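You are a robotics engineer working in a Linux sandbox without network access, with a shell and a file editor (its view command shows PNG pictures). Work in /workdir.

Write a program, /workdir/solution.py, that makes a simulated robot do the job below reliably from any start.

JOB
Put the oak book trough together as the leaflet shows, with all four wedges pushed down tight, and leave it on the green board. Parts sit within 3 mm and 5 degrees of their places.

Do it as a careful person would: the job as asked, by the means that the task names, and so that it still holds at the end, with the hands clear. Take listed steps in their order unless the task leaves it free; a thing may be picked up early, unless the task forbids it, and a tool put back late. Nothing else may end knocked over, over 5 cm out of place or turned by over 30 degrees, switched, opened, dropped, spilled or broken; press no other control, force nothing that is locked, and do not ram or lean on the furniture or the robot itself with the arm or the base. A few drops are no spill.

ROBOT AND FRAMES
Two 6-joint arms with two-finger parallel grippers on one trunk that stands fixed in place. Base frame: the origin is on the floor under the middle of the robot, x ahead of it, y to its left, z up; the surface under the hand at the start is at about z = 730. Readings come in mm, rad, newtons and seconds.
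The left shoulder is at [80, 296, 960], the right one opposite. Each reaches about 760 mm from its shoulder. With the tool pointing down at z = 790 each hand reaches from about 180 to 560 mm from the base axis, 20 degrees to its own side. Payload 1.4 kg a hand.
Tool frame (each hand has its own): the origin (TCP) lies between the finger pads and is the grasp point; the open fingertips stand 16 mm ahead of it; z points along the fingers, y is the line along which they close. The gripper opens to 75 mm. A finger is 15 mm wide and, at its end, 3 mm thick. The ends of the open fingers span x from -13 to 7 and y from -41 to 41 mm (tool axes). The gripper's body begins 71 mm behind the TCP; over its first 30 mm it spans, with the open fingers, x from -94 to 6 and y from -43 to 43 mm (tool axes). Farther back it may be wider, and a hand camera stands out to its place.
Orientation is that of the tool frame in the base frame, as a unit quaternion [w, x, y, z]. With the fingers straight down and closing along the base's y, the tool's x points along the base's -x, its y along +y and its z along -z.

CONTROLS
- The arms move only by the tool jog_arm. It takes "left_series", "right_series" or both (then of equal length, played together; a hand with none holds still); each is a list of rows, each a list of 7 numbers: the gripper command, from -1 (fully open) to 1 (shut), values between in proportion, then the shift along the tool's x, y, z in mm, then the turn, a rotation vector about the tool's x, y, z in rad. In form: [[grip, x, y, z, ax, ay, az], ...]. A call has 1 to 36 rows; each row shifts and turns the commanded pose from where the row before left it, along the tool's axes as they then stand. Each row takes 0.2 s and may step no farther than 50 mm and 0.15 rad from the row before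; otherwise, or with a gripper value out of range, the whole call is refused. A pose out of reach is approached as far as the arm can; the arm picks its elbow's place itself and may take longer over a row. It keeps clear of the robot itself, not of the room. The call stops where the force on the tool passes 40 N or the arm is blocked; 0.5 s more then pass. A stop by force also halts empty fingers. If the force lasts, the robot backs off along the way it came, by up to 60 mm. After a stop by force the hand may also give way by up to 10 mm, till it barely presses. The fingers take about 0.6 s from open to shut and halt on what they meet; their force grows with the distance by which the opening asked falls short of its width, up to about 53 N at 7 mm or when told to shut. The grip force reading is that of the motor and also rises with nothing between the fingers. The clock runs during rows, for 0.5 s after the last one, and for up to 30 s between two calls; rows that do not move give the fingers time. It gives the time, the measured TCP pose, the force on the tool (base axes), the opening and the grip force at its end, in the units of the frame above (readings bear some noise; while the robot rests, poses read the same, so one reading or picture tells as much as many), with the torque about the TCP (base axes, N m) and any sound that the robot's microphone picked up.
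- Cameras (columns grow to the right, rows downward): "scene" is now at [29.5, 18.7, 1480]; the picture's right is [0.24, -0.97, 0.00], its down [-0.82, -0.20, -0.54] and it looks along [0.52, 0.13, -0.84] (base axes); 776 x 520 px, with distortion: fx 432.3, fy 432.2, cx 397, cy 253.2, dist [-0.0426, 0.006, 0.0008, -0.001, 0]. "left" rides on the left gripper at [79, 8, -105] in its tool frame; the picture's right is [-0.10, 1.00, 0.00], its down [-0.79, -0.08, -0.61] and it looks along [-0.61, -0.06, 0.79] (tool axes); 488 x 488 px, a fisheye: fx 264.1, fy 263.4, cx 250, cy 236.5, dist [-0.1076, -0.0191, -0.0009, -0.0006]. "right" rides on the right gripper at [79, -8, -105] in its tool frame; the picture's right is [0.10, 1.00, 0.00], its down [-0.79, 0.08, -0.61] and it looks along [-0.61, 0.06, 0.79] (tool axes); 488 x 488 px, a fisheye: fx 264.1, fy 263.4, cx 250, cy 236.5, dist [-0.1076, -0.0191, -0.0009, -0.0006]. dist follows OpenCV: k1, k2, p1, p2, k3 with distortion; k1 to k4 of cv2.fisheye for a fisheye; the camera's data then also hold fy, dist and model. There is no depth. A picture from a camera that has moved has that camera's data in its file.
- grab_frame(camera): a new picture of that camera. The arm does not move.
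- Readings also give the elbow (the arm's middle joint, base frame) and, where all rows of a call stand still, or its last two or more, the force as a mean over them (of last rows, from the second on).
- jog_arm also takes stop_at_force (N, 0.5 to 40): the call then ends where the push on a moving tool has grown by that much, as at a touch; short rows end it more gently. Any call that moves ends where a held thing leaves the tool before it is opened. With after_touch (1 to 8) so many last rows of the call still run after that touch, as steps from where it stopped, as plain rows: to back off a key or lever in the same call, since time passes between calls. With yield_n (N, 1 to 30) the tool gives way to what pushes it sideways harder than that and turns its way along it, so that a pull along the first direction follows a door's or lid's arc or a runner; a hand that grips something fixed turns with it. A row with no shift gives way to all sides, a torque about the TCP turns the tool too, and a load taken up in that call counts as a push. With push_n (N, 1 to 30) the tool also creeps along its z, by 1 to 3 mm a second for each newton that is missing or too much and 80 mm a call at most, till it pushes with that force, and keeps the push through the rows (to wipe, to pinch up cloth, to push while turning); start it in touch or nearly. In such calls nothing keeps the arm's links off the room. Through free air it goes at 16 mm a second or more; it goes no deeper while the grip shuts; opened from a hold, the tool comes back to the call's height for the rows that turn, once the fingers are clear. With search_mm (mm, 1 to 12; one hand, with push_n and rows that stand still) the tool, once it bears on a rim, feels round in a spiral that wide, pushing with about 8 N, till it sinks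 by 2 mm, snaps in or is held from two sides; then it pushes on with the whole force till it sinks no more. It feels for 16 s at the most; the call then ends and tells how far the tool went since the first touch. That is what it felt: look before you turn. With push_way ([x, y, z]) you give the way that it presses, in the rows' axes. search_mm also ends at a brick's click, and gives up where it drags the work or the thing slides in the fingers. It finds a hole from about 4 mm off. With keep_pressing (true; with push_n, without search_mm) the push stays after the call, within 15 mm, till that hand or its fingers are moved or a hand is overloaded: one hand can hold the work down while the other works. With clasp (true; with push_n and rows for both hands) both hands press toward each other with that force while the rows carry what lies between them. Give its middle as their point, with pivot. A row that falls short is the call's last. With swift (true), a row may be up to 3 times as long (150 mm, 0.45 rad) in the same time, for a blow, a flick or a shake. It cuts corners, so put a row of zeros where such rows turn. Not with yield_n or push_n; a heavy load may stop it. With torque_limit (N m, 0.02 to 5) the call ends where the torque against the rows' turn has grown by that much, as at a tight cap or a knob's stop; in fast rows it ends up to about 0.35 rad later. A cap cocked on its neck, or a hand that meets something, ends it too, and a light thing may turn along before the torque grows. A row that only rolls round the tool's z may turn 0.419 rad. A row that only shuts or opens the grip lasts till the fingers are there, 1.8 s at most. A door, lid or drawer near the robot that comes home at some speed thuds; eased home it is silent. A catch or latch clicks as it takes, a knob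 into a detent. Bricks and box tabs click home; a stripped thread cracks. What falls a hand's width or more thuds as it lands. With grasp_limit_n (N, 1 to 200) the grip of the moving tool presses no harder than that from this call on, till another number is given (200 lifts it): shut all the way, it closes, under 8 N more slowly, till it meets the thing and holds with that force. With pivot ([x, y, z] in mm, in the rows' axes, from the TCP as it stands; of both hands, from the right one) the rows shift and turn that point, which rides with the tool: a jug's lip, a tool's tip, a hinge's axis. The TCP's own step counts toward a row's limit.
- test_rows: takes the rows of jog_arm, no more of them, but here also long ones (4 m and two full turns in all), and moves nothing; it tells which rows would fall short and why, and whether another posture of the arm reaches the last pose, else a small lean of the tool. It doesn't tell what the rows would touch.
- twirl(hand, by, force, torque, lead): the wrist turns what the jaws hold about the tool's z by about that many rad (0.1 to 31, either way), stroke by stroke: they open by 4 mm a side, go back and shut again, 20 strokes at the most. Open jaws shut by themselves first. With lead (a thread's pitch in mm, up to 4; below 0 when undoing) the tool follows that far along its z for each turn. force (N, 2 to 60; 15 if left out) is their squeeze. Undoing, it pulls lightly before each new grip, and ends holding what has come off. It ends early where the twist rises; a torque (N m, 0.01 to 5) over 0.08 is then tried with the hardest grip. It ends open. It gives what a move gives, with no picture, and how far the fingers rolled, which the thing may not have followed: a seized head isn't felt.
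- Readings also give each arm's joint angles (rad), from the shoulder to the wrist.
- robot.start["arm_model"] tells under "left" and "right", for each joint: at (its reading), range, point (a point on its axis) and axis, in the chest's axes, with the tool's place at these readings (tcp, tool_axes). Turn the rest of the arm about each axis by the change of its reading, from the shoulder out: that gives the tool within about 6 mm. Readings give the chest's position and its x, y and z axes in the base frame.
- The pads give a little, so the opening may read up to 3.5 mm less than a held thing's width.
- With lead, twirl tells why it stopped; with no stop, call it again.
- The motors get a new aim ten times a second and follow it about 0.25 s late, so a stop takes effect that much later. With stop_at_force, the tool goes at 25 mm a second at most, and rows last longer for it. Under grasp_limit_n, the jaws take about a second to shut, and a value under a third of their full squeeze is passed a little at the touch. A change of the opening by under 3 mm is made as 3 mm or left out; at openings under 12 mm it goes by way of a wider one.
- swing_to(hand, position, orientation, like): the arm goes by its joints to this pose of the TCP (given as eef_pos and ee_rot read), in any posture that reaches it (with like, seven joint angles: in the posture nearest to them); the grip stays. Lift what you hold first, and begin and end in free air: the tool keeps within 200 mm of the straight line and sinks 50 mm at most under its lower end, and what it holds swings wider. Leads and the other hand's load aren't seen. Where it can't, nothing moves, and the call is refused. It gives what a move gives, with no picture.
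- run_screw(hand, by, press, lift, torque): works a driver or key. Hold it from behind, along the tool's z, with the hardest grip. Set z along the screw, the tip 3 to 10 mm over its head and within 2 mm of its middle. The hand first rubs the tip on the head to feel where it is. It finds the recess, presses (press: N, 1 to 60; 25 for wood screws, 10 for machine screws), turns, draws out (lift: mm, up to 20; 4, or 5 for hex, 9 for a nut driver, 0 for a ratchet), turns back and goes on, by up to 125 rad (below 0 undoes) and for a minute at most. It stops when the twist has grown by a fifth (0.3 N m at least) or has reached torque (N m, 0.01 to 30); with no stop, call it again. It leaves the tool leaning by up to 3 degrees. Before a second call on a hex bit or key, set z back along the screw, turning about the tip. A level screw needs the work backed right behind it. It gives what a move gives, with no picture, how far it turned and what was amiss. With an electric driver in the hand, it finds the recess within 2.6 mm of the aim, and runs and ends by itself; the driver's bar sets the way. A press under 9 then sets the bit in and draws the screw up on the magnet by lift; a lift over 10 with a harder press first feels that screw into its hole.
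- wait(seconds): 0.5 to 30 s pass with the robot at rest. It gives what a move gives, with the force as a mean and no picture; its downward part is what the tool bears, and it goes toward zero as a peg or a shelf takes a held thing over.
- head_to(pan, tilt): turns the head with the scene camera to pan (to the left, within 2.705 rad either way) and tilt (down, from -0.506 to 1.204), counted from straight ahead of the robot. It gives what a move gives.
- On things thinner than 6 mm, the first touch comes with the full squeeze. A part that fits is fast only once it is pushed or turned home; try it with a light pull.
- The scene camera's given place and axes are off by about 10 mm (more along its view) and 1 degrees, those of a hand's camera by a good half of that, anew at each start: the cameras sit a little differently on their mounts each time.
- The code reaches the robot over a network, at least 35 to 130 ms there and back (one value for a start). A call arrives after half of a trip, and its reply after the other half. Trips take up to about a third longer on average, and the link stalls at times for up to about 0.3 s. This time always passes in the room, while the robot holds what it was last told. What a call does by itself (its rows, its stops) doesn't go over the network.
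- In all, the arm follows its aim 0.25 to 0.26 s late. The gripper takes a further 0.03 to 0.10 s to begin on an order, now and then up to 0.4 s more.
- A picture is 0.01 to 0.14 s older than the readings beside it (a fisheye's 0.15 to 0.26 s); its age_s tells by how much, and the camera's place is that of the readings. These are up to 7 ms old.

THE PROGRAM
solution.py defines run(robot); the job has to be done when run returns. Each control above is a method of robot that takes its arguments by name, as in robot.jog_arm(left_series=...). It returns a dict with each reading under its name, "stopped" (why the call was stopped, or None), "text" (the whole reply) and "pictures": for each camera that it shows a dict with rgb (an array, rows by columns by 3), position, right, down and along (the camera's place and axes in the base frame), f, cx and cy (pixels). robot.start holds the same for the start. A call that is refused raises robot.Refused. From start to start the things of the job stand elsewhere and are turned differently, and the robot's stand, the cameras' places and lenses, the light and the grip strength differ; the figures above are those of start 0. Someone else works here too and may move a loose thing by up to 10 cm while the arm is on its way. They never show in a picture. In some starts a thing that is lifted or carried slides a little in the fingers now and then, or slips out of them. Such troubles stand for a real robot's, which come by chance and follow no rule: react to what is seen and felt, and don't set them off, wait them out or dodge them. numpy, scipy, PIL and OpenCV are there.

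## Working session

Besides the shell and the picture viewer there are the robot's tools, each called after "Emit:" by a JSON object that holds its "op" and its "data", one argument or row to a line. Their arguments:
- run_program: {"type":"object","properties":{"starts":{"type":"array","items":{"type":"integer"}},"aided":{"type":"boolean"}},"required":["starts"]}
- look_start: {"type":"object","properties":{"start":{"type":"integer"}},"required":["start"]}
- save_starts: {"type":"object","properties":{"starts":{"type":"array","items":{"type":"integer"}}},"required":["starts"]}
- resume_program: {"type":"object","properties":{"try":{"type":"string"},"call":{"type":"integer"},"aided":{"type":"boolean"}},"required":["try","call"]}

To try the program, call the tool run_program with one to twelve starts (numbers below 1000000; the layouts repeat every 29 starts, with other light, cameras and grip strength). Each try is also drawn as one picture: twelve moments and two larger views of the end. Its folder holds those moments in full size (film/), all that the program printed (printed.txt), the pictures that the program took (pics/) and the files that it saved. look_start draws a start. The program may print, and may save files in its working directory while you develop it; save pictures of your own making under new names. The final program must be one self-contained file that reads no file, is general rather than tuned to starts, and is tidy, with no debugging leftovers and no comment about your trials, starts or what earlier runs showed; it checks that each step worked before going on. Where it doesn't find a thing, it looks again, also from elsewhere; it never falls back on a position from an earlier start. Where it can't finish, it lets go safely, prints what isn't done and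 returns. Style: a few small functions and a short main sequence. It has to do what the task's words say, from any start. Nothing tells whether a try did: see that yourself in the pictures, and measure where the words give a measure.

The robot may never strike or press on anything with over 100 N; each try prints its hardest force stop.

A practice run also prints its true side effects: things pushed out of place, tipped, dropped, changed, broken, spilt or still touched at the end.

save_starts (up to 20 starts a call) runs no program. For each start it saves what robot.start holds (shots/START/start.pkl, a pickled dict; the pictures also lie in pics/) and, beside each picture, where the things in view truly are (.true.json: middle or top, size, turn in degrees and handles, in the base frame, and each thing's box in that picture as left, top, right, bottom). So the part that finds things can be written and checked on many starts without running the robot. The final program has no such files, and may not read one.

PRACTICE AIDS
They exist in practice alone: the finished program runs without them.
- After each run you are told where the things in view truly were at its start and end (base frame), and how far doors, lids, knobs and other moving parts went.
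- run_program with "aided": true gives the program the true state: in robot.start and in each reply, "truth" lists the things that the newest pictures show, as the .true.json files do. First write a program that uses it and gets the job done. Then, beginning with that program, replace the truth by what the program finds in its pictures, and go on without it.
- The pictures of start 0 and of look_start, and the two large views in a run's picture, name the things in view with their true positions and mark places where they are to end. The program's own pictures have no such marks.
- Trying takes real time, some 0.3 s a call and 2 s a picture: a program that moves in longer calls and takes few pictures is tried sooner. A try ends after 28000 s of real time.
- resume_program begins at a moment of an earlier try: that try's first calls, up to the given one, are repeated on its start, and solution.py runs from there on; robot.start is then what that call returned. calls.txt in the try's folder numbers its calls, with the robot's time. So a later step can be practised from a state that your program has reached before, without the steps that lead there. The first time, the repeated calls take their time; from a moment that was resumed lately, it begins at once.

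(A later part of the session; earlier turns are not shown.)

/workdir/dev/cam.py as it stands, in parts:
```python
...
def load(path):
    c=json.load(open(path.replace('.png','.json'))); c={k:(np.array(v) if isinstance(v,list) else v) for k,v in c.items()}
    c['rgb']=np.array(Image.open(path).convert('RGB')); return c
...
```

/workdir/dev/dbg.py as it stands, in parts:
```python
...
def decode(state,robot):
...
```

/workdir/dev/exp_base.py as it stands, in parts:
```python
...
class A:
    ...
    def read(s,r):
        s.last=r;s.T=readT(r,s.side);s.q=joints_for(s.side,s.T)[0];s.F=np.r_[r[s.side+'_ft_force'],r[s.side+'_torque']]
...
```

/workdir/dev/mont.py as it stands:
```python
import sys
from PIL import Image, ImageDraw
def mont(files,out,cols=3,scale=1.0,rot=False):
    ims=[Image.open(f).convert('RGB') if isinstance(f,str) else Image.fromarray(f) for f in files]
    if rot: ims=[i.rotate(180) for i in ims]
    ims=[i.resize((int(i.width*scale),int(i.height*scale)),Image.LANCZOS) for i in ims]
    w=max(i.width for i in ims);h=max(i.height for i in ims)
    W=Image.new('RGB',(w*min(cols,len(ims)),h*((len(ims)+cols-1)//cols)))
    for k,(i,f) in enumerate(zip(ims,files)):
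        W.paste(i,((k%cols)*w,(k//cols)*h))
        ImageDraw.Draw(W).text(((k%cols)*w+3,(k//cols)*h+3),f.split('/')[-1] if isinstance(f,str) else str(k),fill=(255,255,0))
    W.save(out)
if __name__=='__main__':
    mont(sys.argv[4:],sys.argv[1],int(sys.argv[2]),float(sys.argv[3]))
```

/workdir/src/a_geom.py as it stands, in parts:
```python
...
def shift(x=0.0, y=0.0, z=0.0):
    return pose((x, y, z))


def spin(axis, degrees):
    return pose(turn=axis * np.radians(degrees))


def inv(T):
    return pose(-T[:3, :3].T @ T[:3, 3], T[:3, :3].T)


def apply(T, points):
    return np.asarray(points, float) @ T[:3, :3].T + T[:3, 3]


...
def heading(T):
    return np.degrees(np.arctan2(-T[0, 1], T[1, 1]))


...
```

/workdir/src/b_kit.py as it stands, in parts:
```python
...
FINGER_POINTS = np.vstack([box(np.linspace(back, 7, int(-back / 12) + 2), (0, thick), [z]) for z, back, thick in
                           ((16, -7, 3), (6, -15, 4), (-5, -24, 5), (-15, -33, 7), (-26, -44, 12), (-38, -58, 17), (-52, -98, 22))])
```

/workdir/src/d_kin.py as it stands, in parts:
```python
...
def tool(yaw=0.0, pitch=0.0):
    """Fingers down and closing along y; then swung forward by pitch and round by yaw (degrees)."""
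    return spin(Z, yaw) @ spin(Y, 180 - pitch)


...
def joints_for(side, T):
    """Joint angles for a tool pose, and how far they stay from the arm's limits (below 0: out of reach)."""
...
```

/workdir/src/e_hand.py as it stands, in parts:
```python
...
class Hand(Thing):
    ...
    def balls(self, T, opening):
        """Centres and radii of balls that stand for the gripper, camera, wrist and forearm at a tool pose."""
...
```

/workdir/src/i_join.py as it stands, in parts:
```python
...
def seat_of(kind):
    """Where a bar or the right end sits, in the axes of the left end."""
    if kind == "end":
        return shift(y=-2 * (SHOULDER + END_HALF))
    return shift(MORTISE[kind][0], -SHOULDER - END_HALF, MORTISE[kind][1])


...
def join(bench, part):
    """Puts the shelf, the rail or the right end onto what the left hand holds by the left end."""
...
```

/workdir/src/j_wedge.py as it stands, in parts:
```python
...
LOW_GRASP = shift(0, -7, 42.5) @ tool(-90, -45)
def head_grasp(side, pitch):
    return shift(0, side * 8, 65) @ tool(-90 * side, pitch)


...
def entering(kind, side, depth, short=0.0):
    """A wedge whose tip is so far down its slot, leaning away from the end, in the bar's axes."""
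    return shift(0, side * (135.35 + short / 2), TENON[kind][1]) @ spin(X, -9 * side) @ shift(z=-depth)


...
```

```bash
cd /workdir; cat > /tmp/o.py <<'EOF'
exec(open('/workdir/dev/lib.py').read())
b,_=decode(pickle.load(open('runs/021_start4/cp_handed.pkl','rb')),None); L,R=b.hands
w=L.load
# hand-over clearance between the hands
for gz in (42.5,):
  for zz in (65,62):
    for p in (25,35,45,55,66):
        W=shift(380,-100,820)
        a,ra=L.balls(W@shift(0,8,zz)@tool(-90,p),22); c,rc=R.balls(W@shift(0,-7,gz)@tool(-90,-45),7)
        D=cdist(a,c)-ra[:,None]-rc; n=2*len(FINGER_POINTS)
        fa=apply(inv(W),a[:n]); 
        print(zz,p,'gap %.1f fingers %.1f'%(D.min(),D[:n,:n].min()), 'L finger lowest z %.1f'%fa[:,2].min(),'innermost y %.1f'%fa[:,1].min(), 'R highest near', apply(inv(W),c[:n])[apply(inv(W),c[:n])[:,1]>-12][:,2].max())
for kind,tilt in (('shelf',6),('rail',6)):
  for p in (35,45,55,66):
    for yaw in (0,15):
      print(kind,'pitch',p,'yaw',yaw)
      for y in (-20,60,140,220,300):
        row=[]
        for x in (320,380,440,480,520):
            E=shift(x,y,740)@spin(Z,yaw)@spin(X,tilt); bar=E@seat_of(kind)
            ps=[bar@entering(kind,1,d)@shift(y=o)@head_grasp(1,p) for d,o in((-20,25),(17,0))]
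            row.append(min(joints_for('left',P)[1] for P in ps))
        print('   y',y,np.array(row))
EOF
python3 /tmp/o.py | awk '/pitch/{printf "\n%s\n",$0;next} /^   y/{printf "%s ",$0;next} {print}'
```

```text
65 25 gap -23.2 fingers 3.5 L finger lowest z 47.5 innermost y -58.8 R highest near 50.985281374238525
65 35 gap -16.3 fingers 5.7 L finger lowest z 47.9 innermost y -42.5 R highest near 50.985281374238525
65 45 gap -8.5 fingers 4.5 L finger lowest z 48.7 innermost y -24.5 R highest near 50.985281374238525
65 55 gap 5.0 fingers 5.0 L finger lowest z 50.1 innermost y -9.1 R highest near 50.985281374238525
65 66 gap 3.3 fingers 3.3 L finger lowest z 52.1 innermost y -9.5 R highest near 50.985281374238525
62 25 gap -24.6 fingers 2.6 L finger lowest z 44.5 innermost y -58.8 R highest near 50.985281374238525
62 35 gap -15.8 fingers 3.4 L finger lowest z 44.9 innermost y -42.5 R highest near 50.985281374238525
62 45 gap -6.5 fingers 4.4 L finger lowest z 45.7 innermost y -24.5 R highest near 50.985281374238525
62 55 gap 3.6 fingers 3.6 L finger lowest z 47.1 innermost y -9.1 R highest near 50.985281374238525
62 66 gap 3.6 fingers 3.6 L finger lowest z 49.1 innermost y -9.5 R highest near 50.985281374238525

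shelf pitch 35 yaw 0
   y -20 [0.88 1.   0.83 0.61 0.37]    y 60 [0.7  0.93 0.85 0.74 0.5 ]    y 140 [0.63 0.66 0.63 0.61 0.51]    y 220 [0.29 0.33 0.35 0.36 0.34]    y 300 [-0.07  0.02  0.09  0.12  0.12] 
shelf pitch 35 yaw 15
   y -20 [0.78 0.98 0.96 0.77 0.55]    y 60 [0.6  0.82 1.02 0.95 0.73]    y 140 [0.49 0.73 0.94 0.91 0.79]    y 220 [0.51 0.68 0.71 0.72 0.67]    y 300 [0.22 0.33 0.41 0.45 0.47] 
shelf pitch 45 yaw 0
   y -20 [0.74 0.84 0.81 0.75 0.51]    y 60 [0.6  0.75 0.74 0.73 0.58]    y 140 [0.58 0.57 0.55 0.54 0.52]    y 220 [0.11 0.18 0.22 0.25 0.26]    y 300 [-0.25 -0.14 -0.06 -0.01 -0.03] 
shelf pitch 45 yaw 15
   y -20 [0.61 0.81 0.98 0.95 0.75]    y 60 [0.45 0.68 0.87 0.85 0.84]    y 140 [0.39 0.63 0.76 0.76 0.76]    y 220 [0.48 0.58 0.63 0.65 0.68]    y 300 [0.02 0.18 0.29 0.35 0.4 ] 
shelf pitch 55 yaw 0
   y -20 [0.61 0.68 0.64 0.62 0.61]    y 60 [0.51 0.57 0.56 0.55 0.55]    y 140 [0.43 0.44 0.45 0.45 0.45]    y 220 [-0.12 -0.02  0.05  0.09  0.12]    y 300 [-0.44 -0.33 -0.24 -0.19 -0.24] 
shelf pitch 55 yaw 15
   y -20 [0.45 0.65 0.86 0.83 0.8 ]    y 60 [0.32 0.55 0.71 0.69 0.68]    y 140 [0.3  0.54 0.58 0.58 0.58]    y 220 [0.29 0.44 0.52 0.53 0.53]    y 300 [-0.2  -0.02  0.12  0.2   0.27] 
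shelf pitch 66 yaw 0
   y -20 [0.48 0.51 0.47 0.45 0.43]    y 60 [0.39 0.37 0.36 0.35 0.35]    y 140 [0.16 0.22 0.26 0.29 0.3 ]    y 220 [-0.42 -0.31 -0.22 -0.17 -0.12]    y 300 [-0.66 -0.57 -0.49 -0.44 -0.65] 
shelf pitch 66 yaw 15
   y -20 [0.29 0.51 0.74 0.7  0.67]    y 60 [0.19 0.42 0.55 0.53 0.52]    y 140 [0.2  0.38 0.38 0.39 0.39]    y 220 [-0.05  0.19  0.33  0.33  0.33]    y 300 [-0.49 -0.32 -0.15 -0.04  0.05] 
rail pitch 35 yaw 0
   y -20 [ 0.8   0.6   0.26  0.   -0.28]    y 60 [ 0.7   0.59  0.39  0.14 -0.14]    y 140 [ 0.52  0.44  0.31  0.16 -0.14]    y 220 [ 0.31  0.26  0.14 -0.02 -0.26]    y 300 [ 0.05  0.06 -0.08 -0.4  -0.36] 
rail pitch 35 yaw 15
   y -20 [0.98 0.82 0.52 0.29 0.03]    y 60 [0.89 0.82 0.65 0.42 0.17]    y 140 [0.72 0.68 0.59 0.46 0.2 ]    y 220 [0.5  0.49 0.42 0.34 0.14]    y 300 [ 0.28  0.28  0.21  0.12 -0.14] 
rail pitch 45 yaw 0
   y -20 [ 0.85  0.75  0.42  0.16 -0.12]    y 60 [ 0.76  0.7   0.49  0.24 -0.04]    y 140 [ 0.54  0.46  0.33  0.19 -0.14]    y 220 [ 0.21  0.19  0.08 -0.08 -0.3 ]    y 300 [-0.11 -0.07 -0.21 -0.49 -0.44] 
rail pitch 45 yaw 15
   y -20 [0.96 0.97 0.72 0.5  0.25]    y 60 [0.83 0.85 0.81 0.59 0.34]    y 140 [0.75 0.75 0.72 0.58 0.33]    y 220 [0.49 0.51 0.46 0.39 0.21]    y 300 [ 0.15  0.22  0.17  0.09 -0.12] 
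rail pitch 55 yaw 0
   y -20 [0.69 0.65 0.57 0.32 0.04]    y 60 [0.57 0.56 0.55 0.34 0.06]    y 140 [ 0.48  0.45  0.33  0.2  -0.16]    y 220 [ 0.02  0.08 -0.03 -0.2  -0.38]    y 300 [-0.3  -0.24 -0.41 -0.61 -0.56] 
rail pitch 55 yaw 15
   y -20 [0.79 0.84 0.79 0.7  0.46]    y 60 [0.68 0.69 0.67 0.66 0.52]    y 140 [0.57 0.57 0.57 0.57 0.45]    y 220 [0.38 0.48 0.48 0.43 0.28]    y 300 [-0.05  0.09  0.08  0.02 -0.19] 
rail pitch 66 yaw 0
   y -20 [0.52 0.48 0.44 0.43 0.22]    y 60 [0.38 0.36 0.36 0.35 0.17]    y 140 [ 0.29  0.32  0.26  0.14 -0.21]    y 220 [-0.27 -0.18 -0.26 -0.49 -0.55]    y 300 [-0.55 -0.47 -0.74 -0.81 -0.76] 
rail pitch 66 yaw 15
   y -20 [0.62 0.71 0.66 0.63 0.61]    y 60 [0.53 0.52 0.5  0.49 0.49]    y 140 [0.36 0.37 0.38 0.38 0.38]    y 220 [0.13 0.31 0.33 0.33 0.33]    y 300 [-0.34 -0.18 -0.11 -0.17 -0.41] 
```

```bash
cd /workdir; cat > /tmp/o.py <<'EOF'
exec(open('/workdir/dev/lib.py').read())
B=pickle.load(open('dev/boards.pkl','rb')); print(type(B), list(B.items())[:2] if isinstance(B,dict) else B[:2])
EOF
python3 /tmp/o.py; cat dev/calib.py | head -20; python3 -c "
import json;print(json.dumps(json.load(open('/workdir/shots/4/pics/000_scene.true.json')))[:900])"; ls shots/4 shots/4/pics
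```

```text
<class 'dict'> [(0, array([[  1.  ,  -0.03,   0.  , 432.  ],
       [  0.03,   1.  ,   0.  , 170.  ],
       [  0.  ,   0.  ,   1.  , 740.  ],
       [  0.  ,   0.  ,   0.  ,   1.  ]])), (1, array([[  1.,   0.,   0., 445.],
       [  0.,   1.,   0., -56.],
       [  0.,   0.,   1., 740.],
       [  0.,   0.,   0.,   1.]]))]
# joint fit of shape parameters and poses
def pieces_motion(make, p, eps=1e-2):
    """make(p)->(solids,holes); returns function shape-> d points / d params"""
    so,ho=make(p); base=so+ho
    D=[]
    for k in range(len(p)):
        q=np.array(p,float); q[k]+=eps; s2,h2=make(q); D.append([(b-a)/eps for a,b in zip(base,s2+h2)])
    def motion(shape):
        P=shape.points; out=np.zeros((len(P),3,len(p))); best=np.full(len(P),1e9)
        for n,c in enumerate(base):
            for i,j in itertools.combinations(range(len(c)),2):
                d=c[j]-c[i]; L=norm(d)
                if L<1e-6: continue
                t=((P-c[i])@d)/L**2; e=norm(P-c[i]-t[:,None]*d,axis=1)+np.where((t<0)|(t>1),9,0)+(1-abs(shape.along@d)/L)
                m=e<best; best[m]=e[m]
                for k in range(len(p)): out[m,:,k]=D[k][n][i]*(1-t[m,None])+D[k][n][j]*t[m,None]
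        return out
    return motion
def calibrate(sets, makers, p, sig, iters=6, reach=2, kw={}):
    """sets: list of (views, things, freedom, blockers, priors); makers: name->make"""
{"time_s": 0.0, "things": [{"name": "green board", "top": [444.0, -24.0, 740.0], "size": [760.0, 330.0], "yaw": -90.0}, {"name": "trough shelf", "centre": [479.0, -24.0, 749.0], "size": [328.0, 58.0, 18.0], "yaw": -90.0, "tilt": 0, "foot_top_z": [740.0, 758.0], "box": [347, 298, 485, 325]}, {"name": "trough rail", "centre": [339.0, -24.0, 762.0], "size": [328.0, 18.0, 44.0], "yaw": -90.0, "tilt": 0, "foot_top_z": [740.0, 784.0], "box": [338, 355, 495, 375]}, {"name": "trough end", "centre": [475.0, 221.0, 808.0], "size": [18.0, 140.0, 135.0], "yaw": -90.0, "tilt": 0, "foot_top_z": [740.0, 875.0], "box": [299, 258, 323, 338]}, {"name": "dark wedge", "centre": [384.0, -359.0, 777.0], "size": [17.0, 8.0, 64.0], "yaw": -90.0, "tilt": 0, "foot_top_z": [745.0, 809.0], "box": [566, 339, 580, 350]}, {"name": "dark wedge", "centre": [424.0, -359.0, 777.0], "size": [17.0, 8.0, 64.0], "yaw": -90.0,
shots/4:
pics
start.pkl

shots/4/pics:
000_left.json
000_left.png
000_left.true.json
000_right.json
000_right.png
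000_right.true.json
000_scene.json
000_scene.png
000_scene.true.json
```

```bash
cd /workdir; cat > /tmp/o.py <<'EOF'
exec(open('/workdir/dev/lib.py').read())
B=pickle.load(open('dev/boards.pkl','rb'))
def m(T): return min(joints_for('right',P)[1] for P in (T,T@shift(z=-65),shift(z=50)@T))
for k in sorted(B,key=lambda k:B[k][0,3])[::1]:
    if k>28: continue
    T=B[k]; out=''
    for g in (LOW_GRASP,head_grasp(-1,55),head_grasp(-1,45)):
        out+=' |'+' '.join('%5.2f'%m(T@shift(x+dx,-335,5)@g) for x,dx in ((-60,0),(-20,0),(20,0),(60,0),(60,-42)))
    print('%2d'%k,T[:2,3].round(),'%5.1f'%heading(T),out)
EOF
python3 /tmp/o.py
```

```text
15 [382.  92.]   1.0  | 0.59  0.55  0.49  0.41  0.49 |-0.19 -0.12 -0.06 -0.02 -0.07 | 0.04  0.09  0.13  0.17  0.13
27 [392.  64.]  -0.0  | 0.52  0.47  0.41  0.33  0.41 |-0.26 -0.20 -0.14 -0.09 -0.14 |-0.05  0.01  0.06  0.10  0.06
20 [393.   1.]  -0.0  | 0.32  0.27  0.20  0.09  0.20 |-0.44 -0.38 -0.32 -0.26 -0.32 |-0.26 -0.19 -0.13 -0.08 -0.13
 6 [397. 122.]  -0.0  | 0.70  0.66  0.59  0.51  0.60 |-0.01  0.04  0.08  0.12  0.08 | 0.21  0.25  0.27  0.29  0.27
 9 [424. 134.]   1.0  | 0.68  0.62  0.54  0.44  0.55 | 0.06  0.10  0.14  0.17  0.14 | 0.27  0.29  0.31  0.32  0.31
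24 [431. 126.]   2.0  | 0.61  0.55  0.46  0.34  0.46 | 0.01  0.06  0.09  0.13  0.09 | 0.21  0.24  0.26  0.28  0.26
 0 [432. 170.]   2.0  | 0.62  0.61  0.60  0.47  0.60 | 0.22  0.24  0.27  0.29  0.27 | 0.40  0.41  0.41  0.42  0.41
 3 [432.  81.]  -0.0  | 0.53  0.47  0.38  0.27  0.39 |-0.14 -0.08 -0.03  0.01 -0.03 | 0.07  0.12  0.15  0.18  0.15
13 [433.  46.]  -0.0  | 0.41  0.35  0.26  0.13  0.27 |-0.25 -0.19 -0.14 -0.10 -0.14 |-0.05  0.00  0.04  0.08  0.04
 7 [435.   4.]   1.0  | 0.25  0.17  0.05 -0.20  0.06 |-0.37 -0.31 -0.26 -0.40 -0.26 |-0.19 -0.13 -0.08 -0.09 -0.08
28 [435.   4.]   1.0  | 0.25  0.17  0.05 -0.20  0.06 |-0.37 -0.31 -0.26 -0.40 -0.26 |-0.19 -0.13 -0.08 -0.09 -0.08
14 [436. 107.]   1.0  | 0.57  0.51  0.42  0.31  0.43 |-0.04  0.01  0.05  0.08  0.04 | 0.16  0.19  0.22  0.24  0.22
 5 [437. -40.]   1.0  | 0.09 -0.01 -0.20 -0.34 -0.18 |-0.46 -0.41 -0.40 -0.57 -0.39 |-0.29 -0.24 -0.18 -0.44 -0.19
10 [437.  39.]   1.0  | 0.36  0.28  0.18  0.03  0.19 |-0.28 -0.22 -0.17 -0.18 -0.17 |-0.08 -0.03  0.01  0.04  0.01
 2 [438.  33.]   1.0  | 0.33  0.26  0.16 -0.01  0.17 |-0.29 -0.24 -0.18 -0.22 -0.19 |-0.10 -0.05 -0.00  0.01 -0.00
19 [440. 127.]   1.0  | 0.64  0.57  0.48  0.36  0.48 | 0.05  0.09  0.12  0.15  0.12 | 0.25  0.27  0.29  0.31  0.29
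12 [442. -38.]  -1.0  | 0.15  0.07 -0.07 -0.33 -0.06 |-0.44 -0.38 -0.33 -0.55 -0.33 |-0.27 -0.21 -0.16 -0.22 -0.16
 4 [444. -24.]  -0.0  | 0.17  0.08 -0.07 -0.32 -0.06 |-0.41 -0.36 -0.31 -0.54 -0.31 |-0.24 -0.18 -0.13 -0.23 -0.13
 1 [445. -56.]  -0.0  | 0.05 -0.06 -0.38 -0.35 -0.35 |-0.48 -0.42 -0.52 -0.57 -0.49 |-0.31 -0.25 -0.20 -0.45 -0.20
18 [475.  84.]   1.0  | 0.43  0.35  0.22 -0.02  0.23 |-0.08 -0.04  0.00 -0.21  0.00 | 0.11  0.14  0.17  0.02  0.17
21 [481.  29.]  -0.0  | 0.28  0.18  0.02 -0.23  0.03 |-0.23 -0.18 -0.19 -0.42 -0.18 |-0.04  0.00  0.03 -0.31  0.04
25 [481. -55.]  -0.0  |-0.04 -0.28 -0.35 -0.52 -0.35 |-0.42 -0.46 -0.58 -0.54 -0.58 |-0.26 -0.20 -0.45 -0.41 -0.45
16 [483.   5.]   1.0  | 0.15  0.02 -0.29 -0.32 -0.29 |-0.30 -0.25 -0.50 -0.46 -0.51 |-0.12 -0.07 -0.13 -0.35 -0.12
22 [492. -42.]  -1.0  | 0.03 -0.15 -0.33 -0.46 -0.33 |-0.37 -0.36 -0.55 -0.51 -0.55 |-0.20 -0.15 -0.37 -0.39 -0.33
23 [526. 162.]  -0.0  | 0.58  0.49  0.22 -0.07  0.24 | 0.29  0.30  0.20 -0.10  0.22 | 0.43  0.44  0.23 -0.06  0.24
26 [526. 117.]   1.0  | 0.43  0.30  0.04 -0.26  0.05 | 0.09  0.12 -0.10 -0.28 -0.08 | 0.25  0.26  0.07 -0.20  0.09
17 [527. 102.]   1.0  | 0.37  0.24 -0.06 -0.31 -0.02 | 0.03  0.06 -0.28 -0.33 -0.22 | 0.21  0.21  0.00 -0.24  0.02
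11 [530. 100.]  -0.0  | 0.40  0.28  0.04 -0.26  0.05 | 0.05  0.09 -0.13 -0.28 -0.11 | 0.22  0.25  0.06 -0.20  0.07
 8 [532.  78.]  -0.0  | 0.32  0.19 -0.16 -0.34 -0.16 |-0.02  0.00 -0.32 -0.36 -0.32 | 0.16  0.17 -0.06 -0.26 -0.04
```

```bash
cd /workdir; cat > /tmp/o.py <<'EOF'
exec(open('/workdir/dev/lib.py').read())
B=pickle.load(open('dev/boards.pkl','rb'))
def m(T): return min(joints_for('right',P)[1] for P in (T,T@shift(z=-55),shift(z=35)@T))
def rate(Bk): return min(m(Bk@shift(x,0,5)@g) for x,g in ((-60,LOW_GRASP),(-20,LOW_GRASP),(20,head_grasp(-1,55)),(60,head_grasp(-1,55))))
for k in sorted(B,key=lambda k:B[k][0,3])[::1]:
    if k>28: continue
    T=B[k]; H=T@shift(0,-335)
    small=max((rate(H@shift(40*np.cos(a),40*np.sin(a))@spin(Z,yaw)),round(np.degrees(a)),yaw) for a in np.radians([90,120,150,180]) for yaw in (-25,-15))
    big=max((rate(H@shift(x,y)@spin(Z,yaw)),x,y,yaw) for x in (-80,-40,0) for y in (30,) for yaw in (-30,-45,-60))
    W=[max(m(H@shift(x,0,5+66)@tool(0,p)) for p in (15,30)) for x in (-60,60)]+[m(H@shift(60,0,71)@tool(0,45))]
    print('%2d'%k,T[:2,3].round(),'%5.2f'%rate(H),'small %.2f %d %d'%small,'big %.2f %d %d %d'%big,'W',np.array(W))
EOF
python3 /tmp/o.py
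```

```text
15 [382.  92.] -0.03 small 0.43 120 -15 big -0.02 -80 30 -30 W [0.69 0.88 0.53]
27 [392.  64.] -0.11 small 0.42 90 -15 big 0.14 -40 30 -30 W [0.69 0.88 0.53]
20 [393.   1.] -0.30 small 0.38 90 -25 big 0.43 0 30 -30 W [0.7  0.88 0.54]
 6 [397. 122.]  0.12 small 0.39 180 -15 big -0.27 0 30 -30 W [0.76 0.95 0.6 ]
 9 [424. 134.]  0.17 small 0.36 180 -15 big -0.29 0 30 -30 W [0.91 1.01 0.75]
24 [431. 126.]  0.12 small 0.43 180 -15 big -0.22 0 30 -30 W [0.91 0.95 0.79]
 0 [432. 170.]  0.30 small 0.19 180 -15 big -0.40 0 30 -30 W [0.88 0.88 0.86]
 3 [432.  81.] -0.00 small 0.41 150 -15 big 0.01 -80 30 -30 W [0.87 1.05 0.7 ]
13 [433.  46.] -0.12 small 0.41 180 -25 big 0.24 -80 30 -30 W [0.86 1.05 0.69]
 7 [435.   4.] -0.30 small 0.44 90 -25 big 0.43 -40 30 -30 W [0.9  1.01 0.73]
28 [435.   4.] -0.30 small 0.44 90 -25 big 0.43 -40 30 -30 W [0.9  1.01 0.73]
14 [436. 107.]  0.08 small 0.42 180 -15 big -0.14 -80 30 -30 W [0.91 0.98 0.76]
 5 [437. -40.] -0.55 small 0.30 90 -25 big 0.40 0 30 -30 W [0.91 0.97 0.77]
10 [437.  39.] -0.15 small 0.44 150 -25 big 0.31 -80 30 -30 W [0.9  1.01 0.73]
 2 [438.  33.] -0.16 small 0.45 150 -25 big 0.33 -80 30 -30 W [0.91 1.   0.73]
19 [440. 127.]  0.15 small 0.39 180 -15 big -0.25 0 30 -30 W [0.9  0.93 0.8 ]
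12 [442. -38.] -0.53 small 0.35 90 -25 big 0.45 0 30 -30 W [0.91 1.   0.74]
 4 [444. -24.] -0.52 small 0.39 90 -25 big 0.42 0 30 -30 W [0.91 0.98 0.76]
 1 [445. -56.] -0.55 small 0.27 90 -25 big 0.37 0 30 -30 W [0.9  0.94 0.8 ]
18 [475.  84.] -0.12 small 0.46 150 -15 big -0.02 -80 30 -30 W [0.88 0.79 0.91]
21 [481.  29.] -0.40 small 0.44 180 -25 big 0.26 -80 30 -30 W [0.89 0.8  0.9 ]
25 [481. -55.] -0.56 small 0.35 90 -25 big 0.46 0 30 -30 W [0.87 0.74 0.95]
16 [483.   5.] -0.44 small 0.42 150 -25 big 0.41 -80 30 -30 W [0.88 0.75 0.94]
22 [492. -42.] -0.53 small 0.44 90 -25 big 0.46 -40 30 -30 W [0.87 0.73 0.96]
23 [526. 162.] -0.07 small 0.15 180 -15 big -0.37 0 30 -30 W [1.05 0.42 0.8 ]
26 [526. 117.] -0.25 small 0.36 180 -15 big -0.20 -80 30 -30 W [1.   0.45 0.83]
17 [527. 102.] -0.29 small 0.42 180 -15 big -0.14 -80 30 -30 W [0.99 0.45 0.84]
11 [530. 100.] -0.25 small 0.40 180 -15 big -0.16 -80 30 -30 W [0.98 0.47 0.86]
 8 [532.  78.] -0.33 small 0.41 180 -15 big -0.06 -80 30 -30 W [0.97 0.48 0.87]
```

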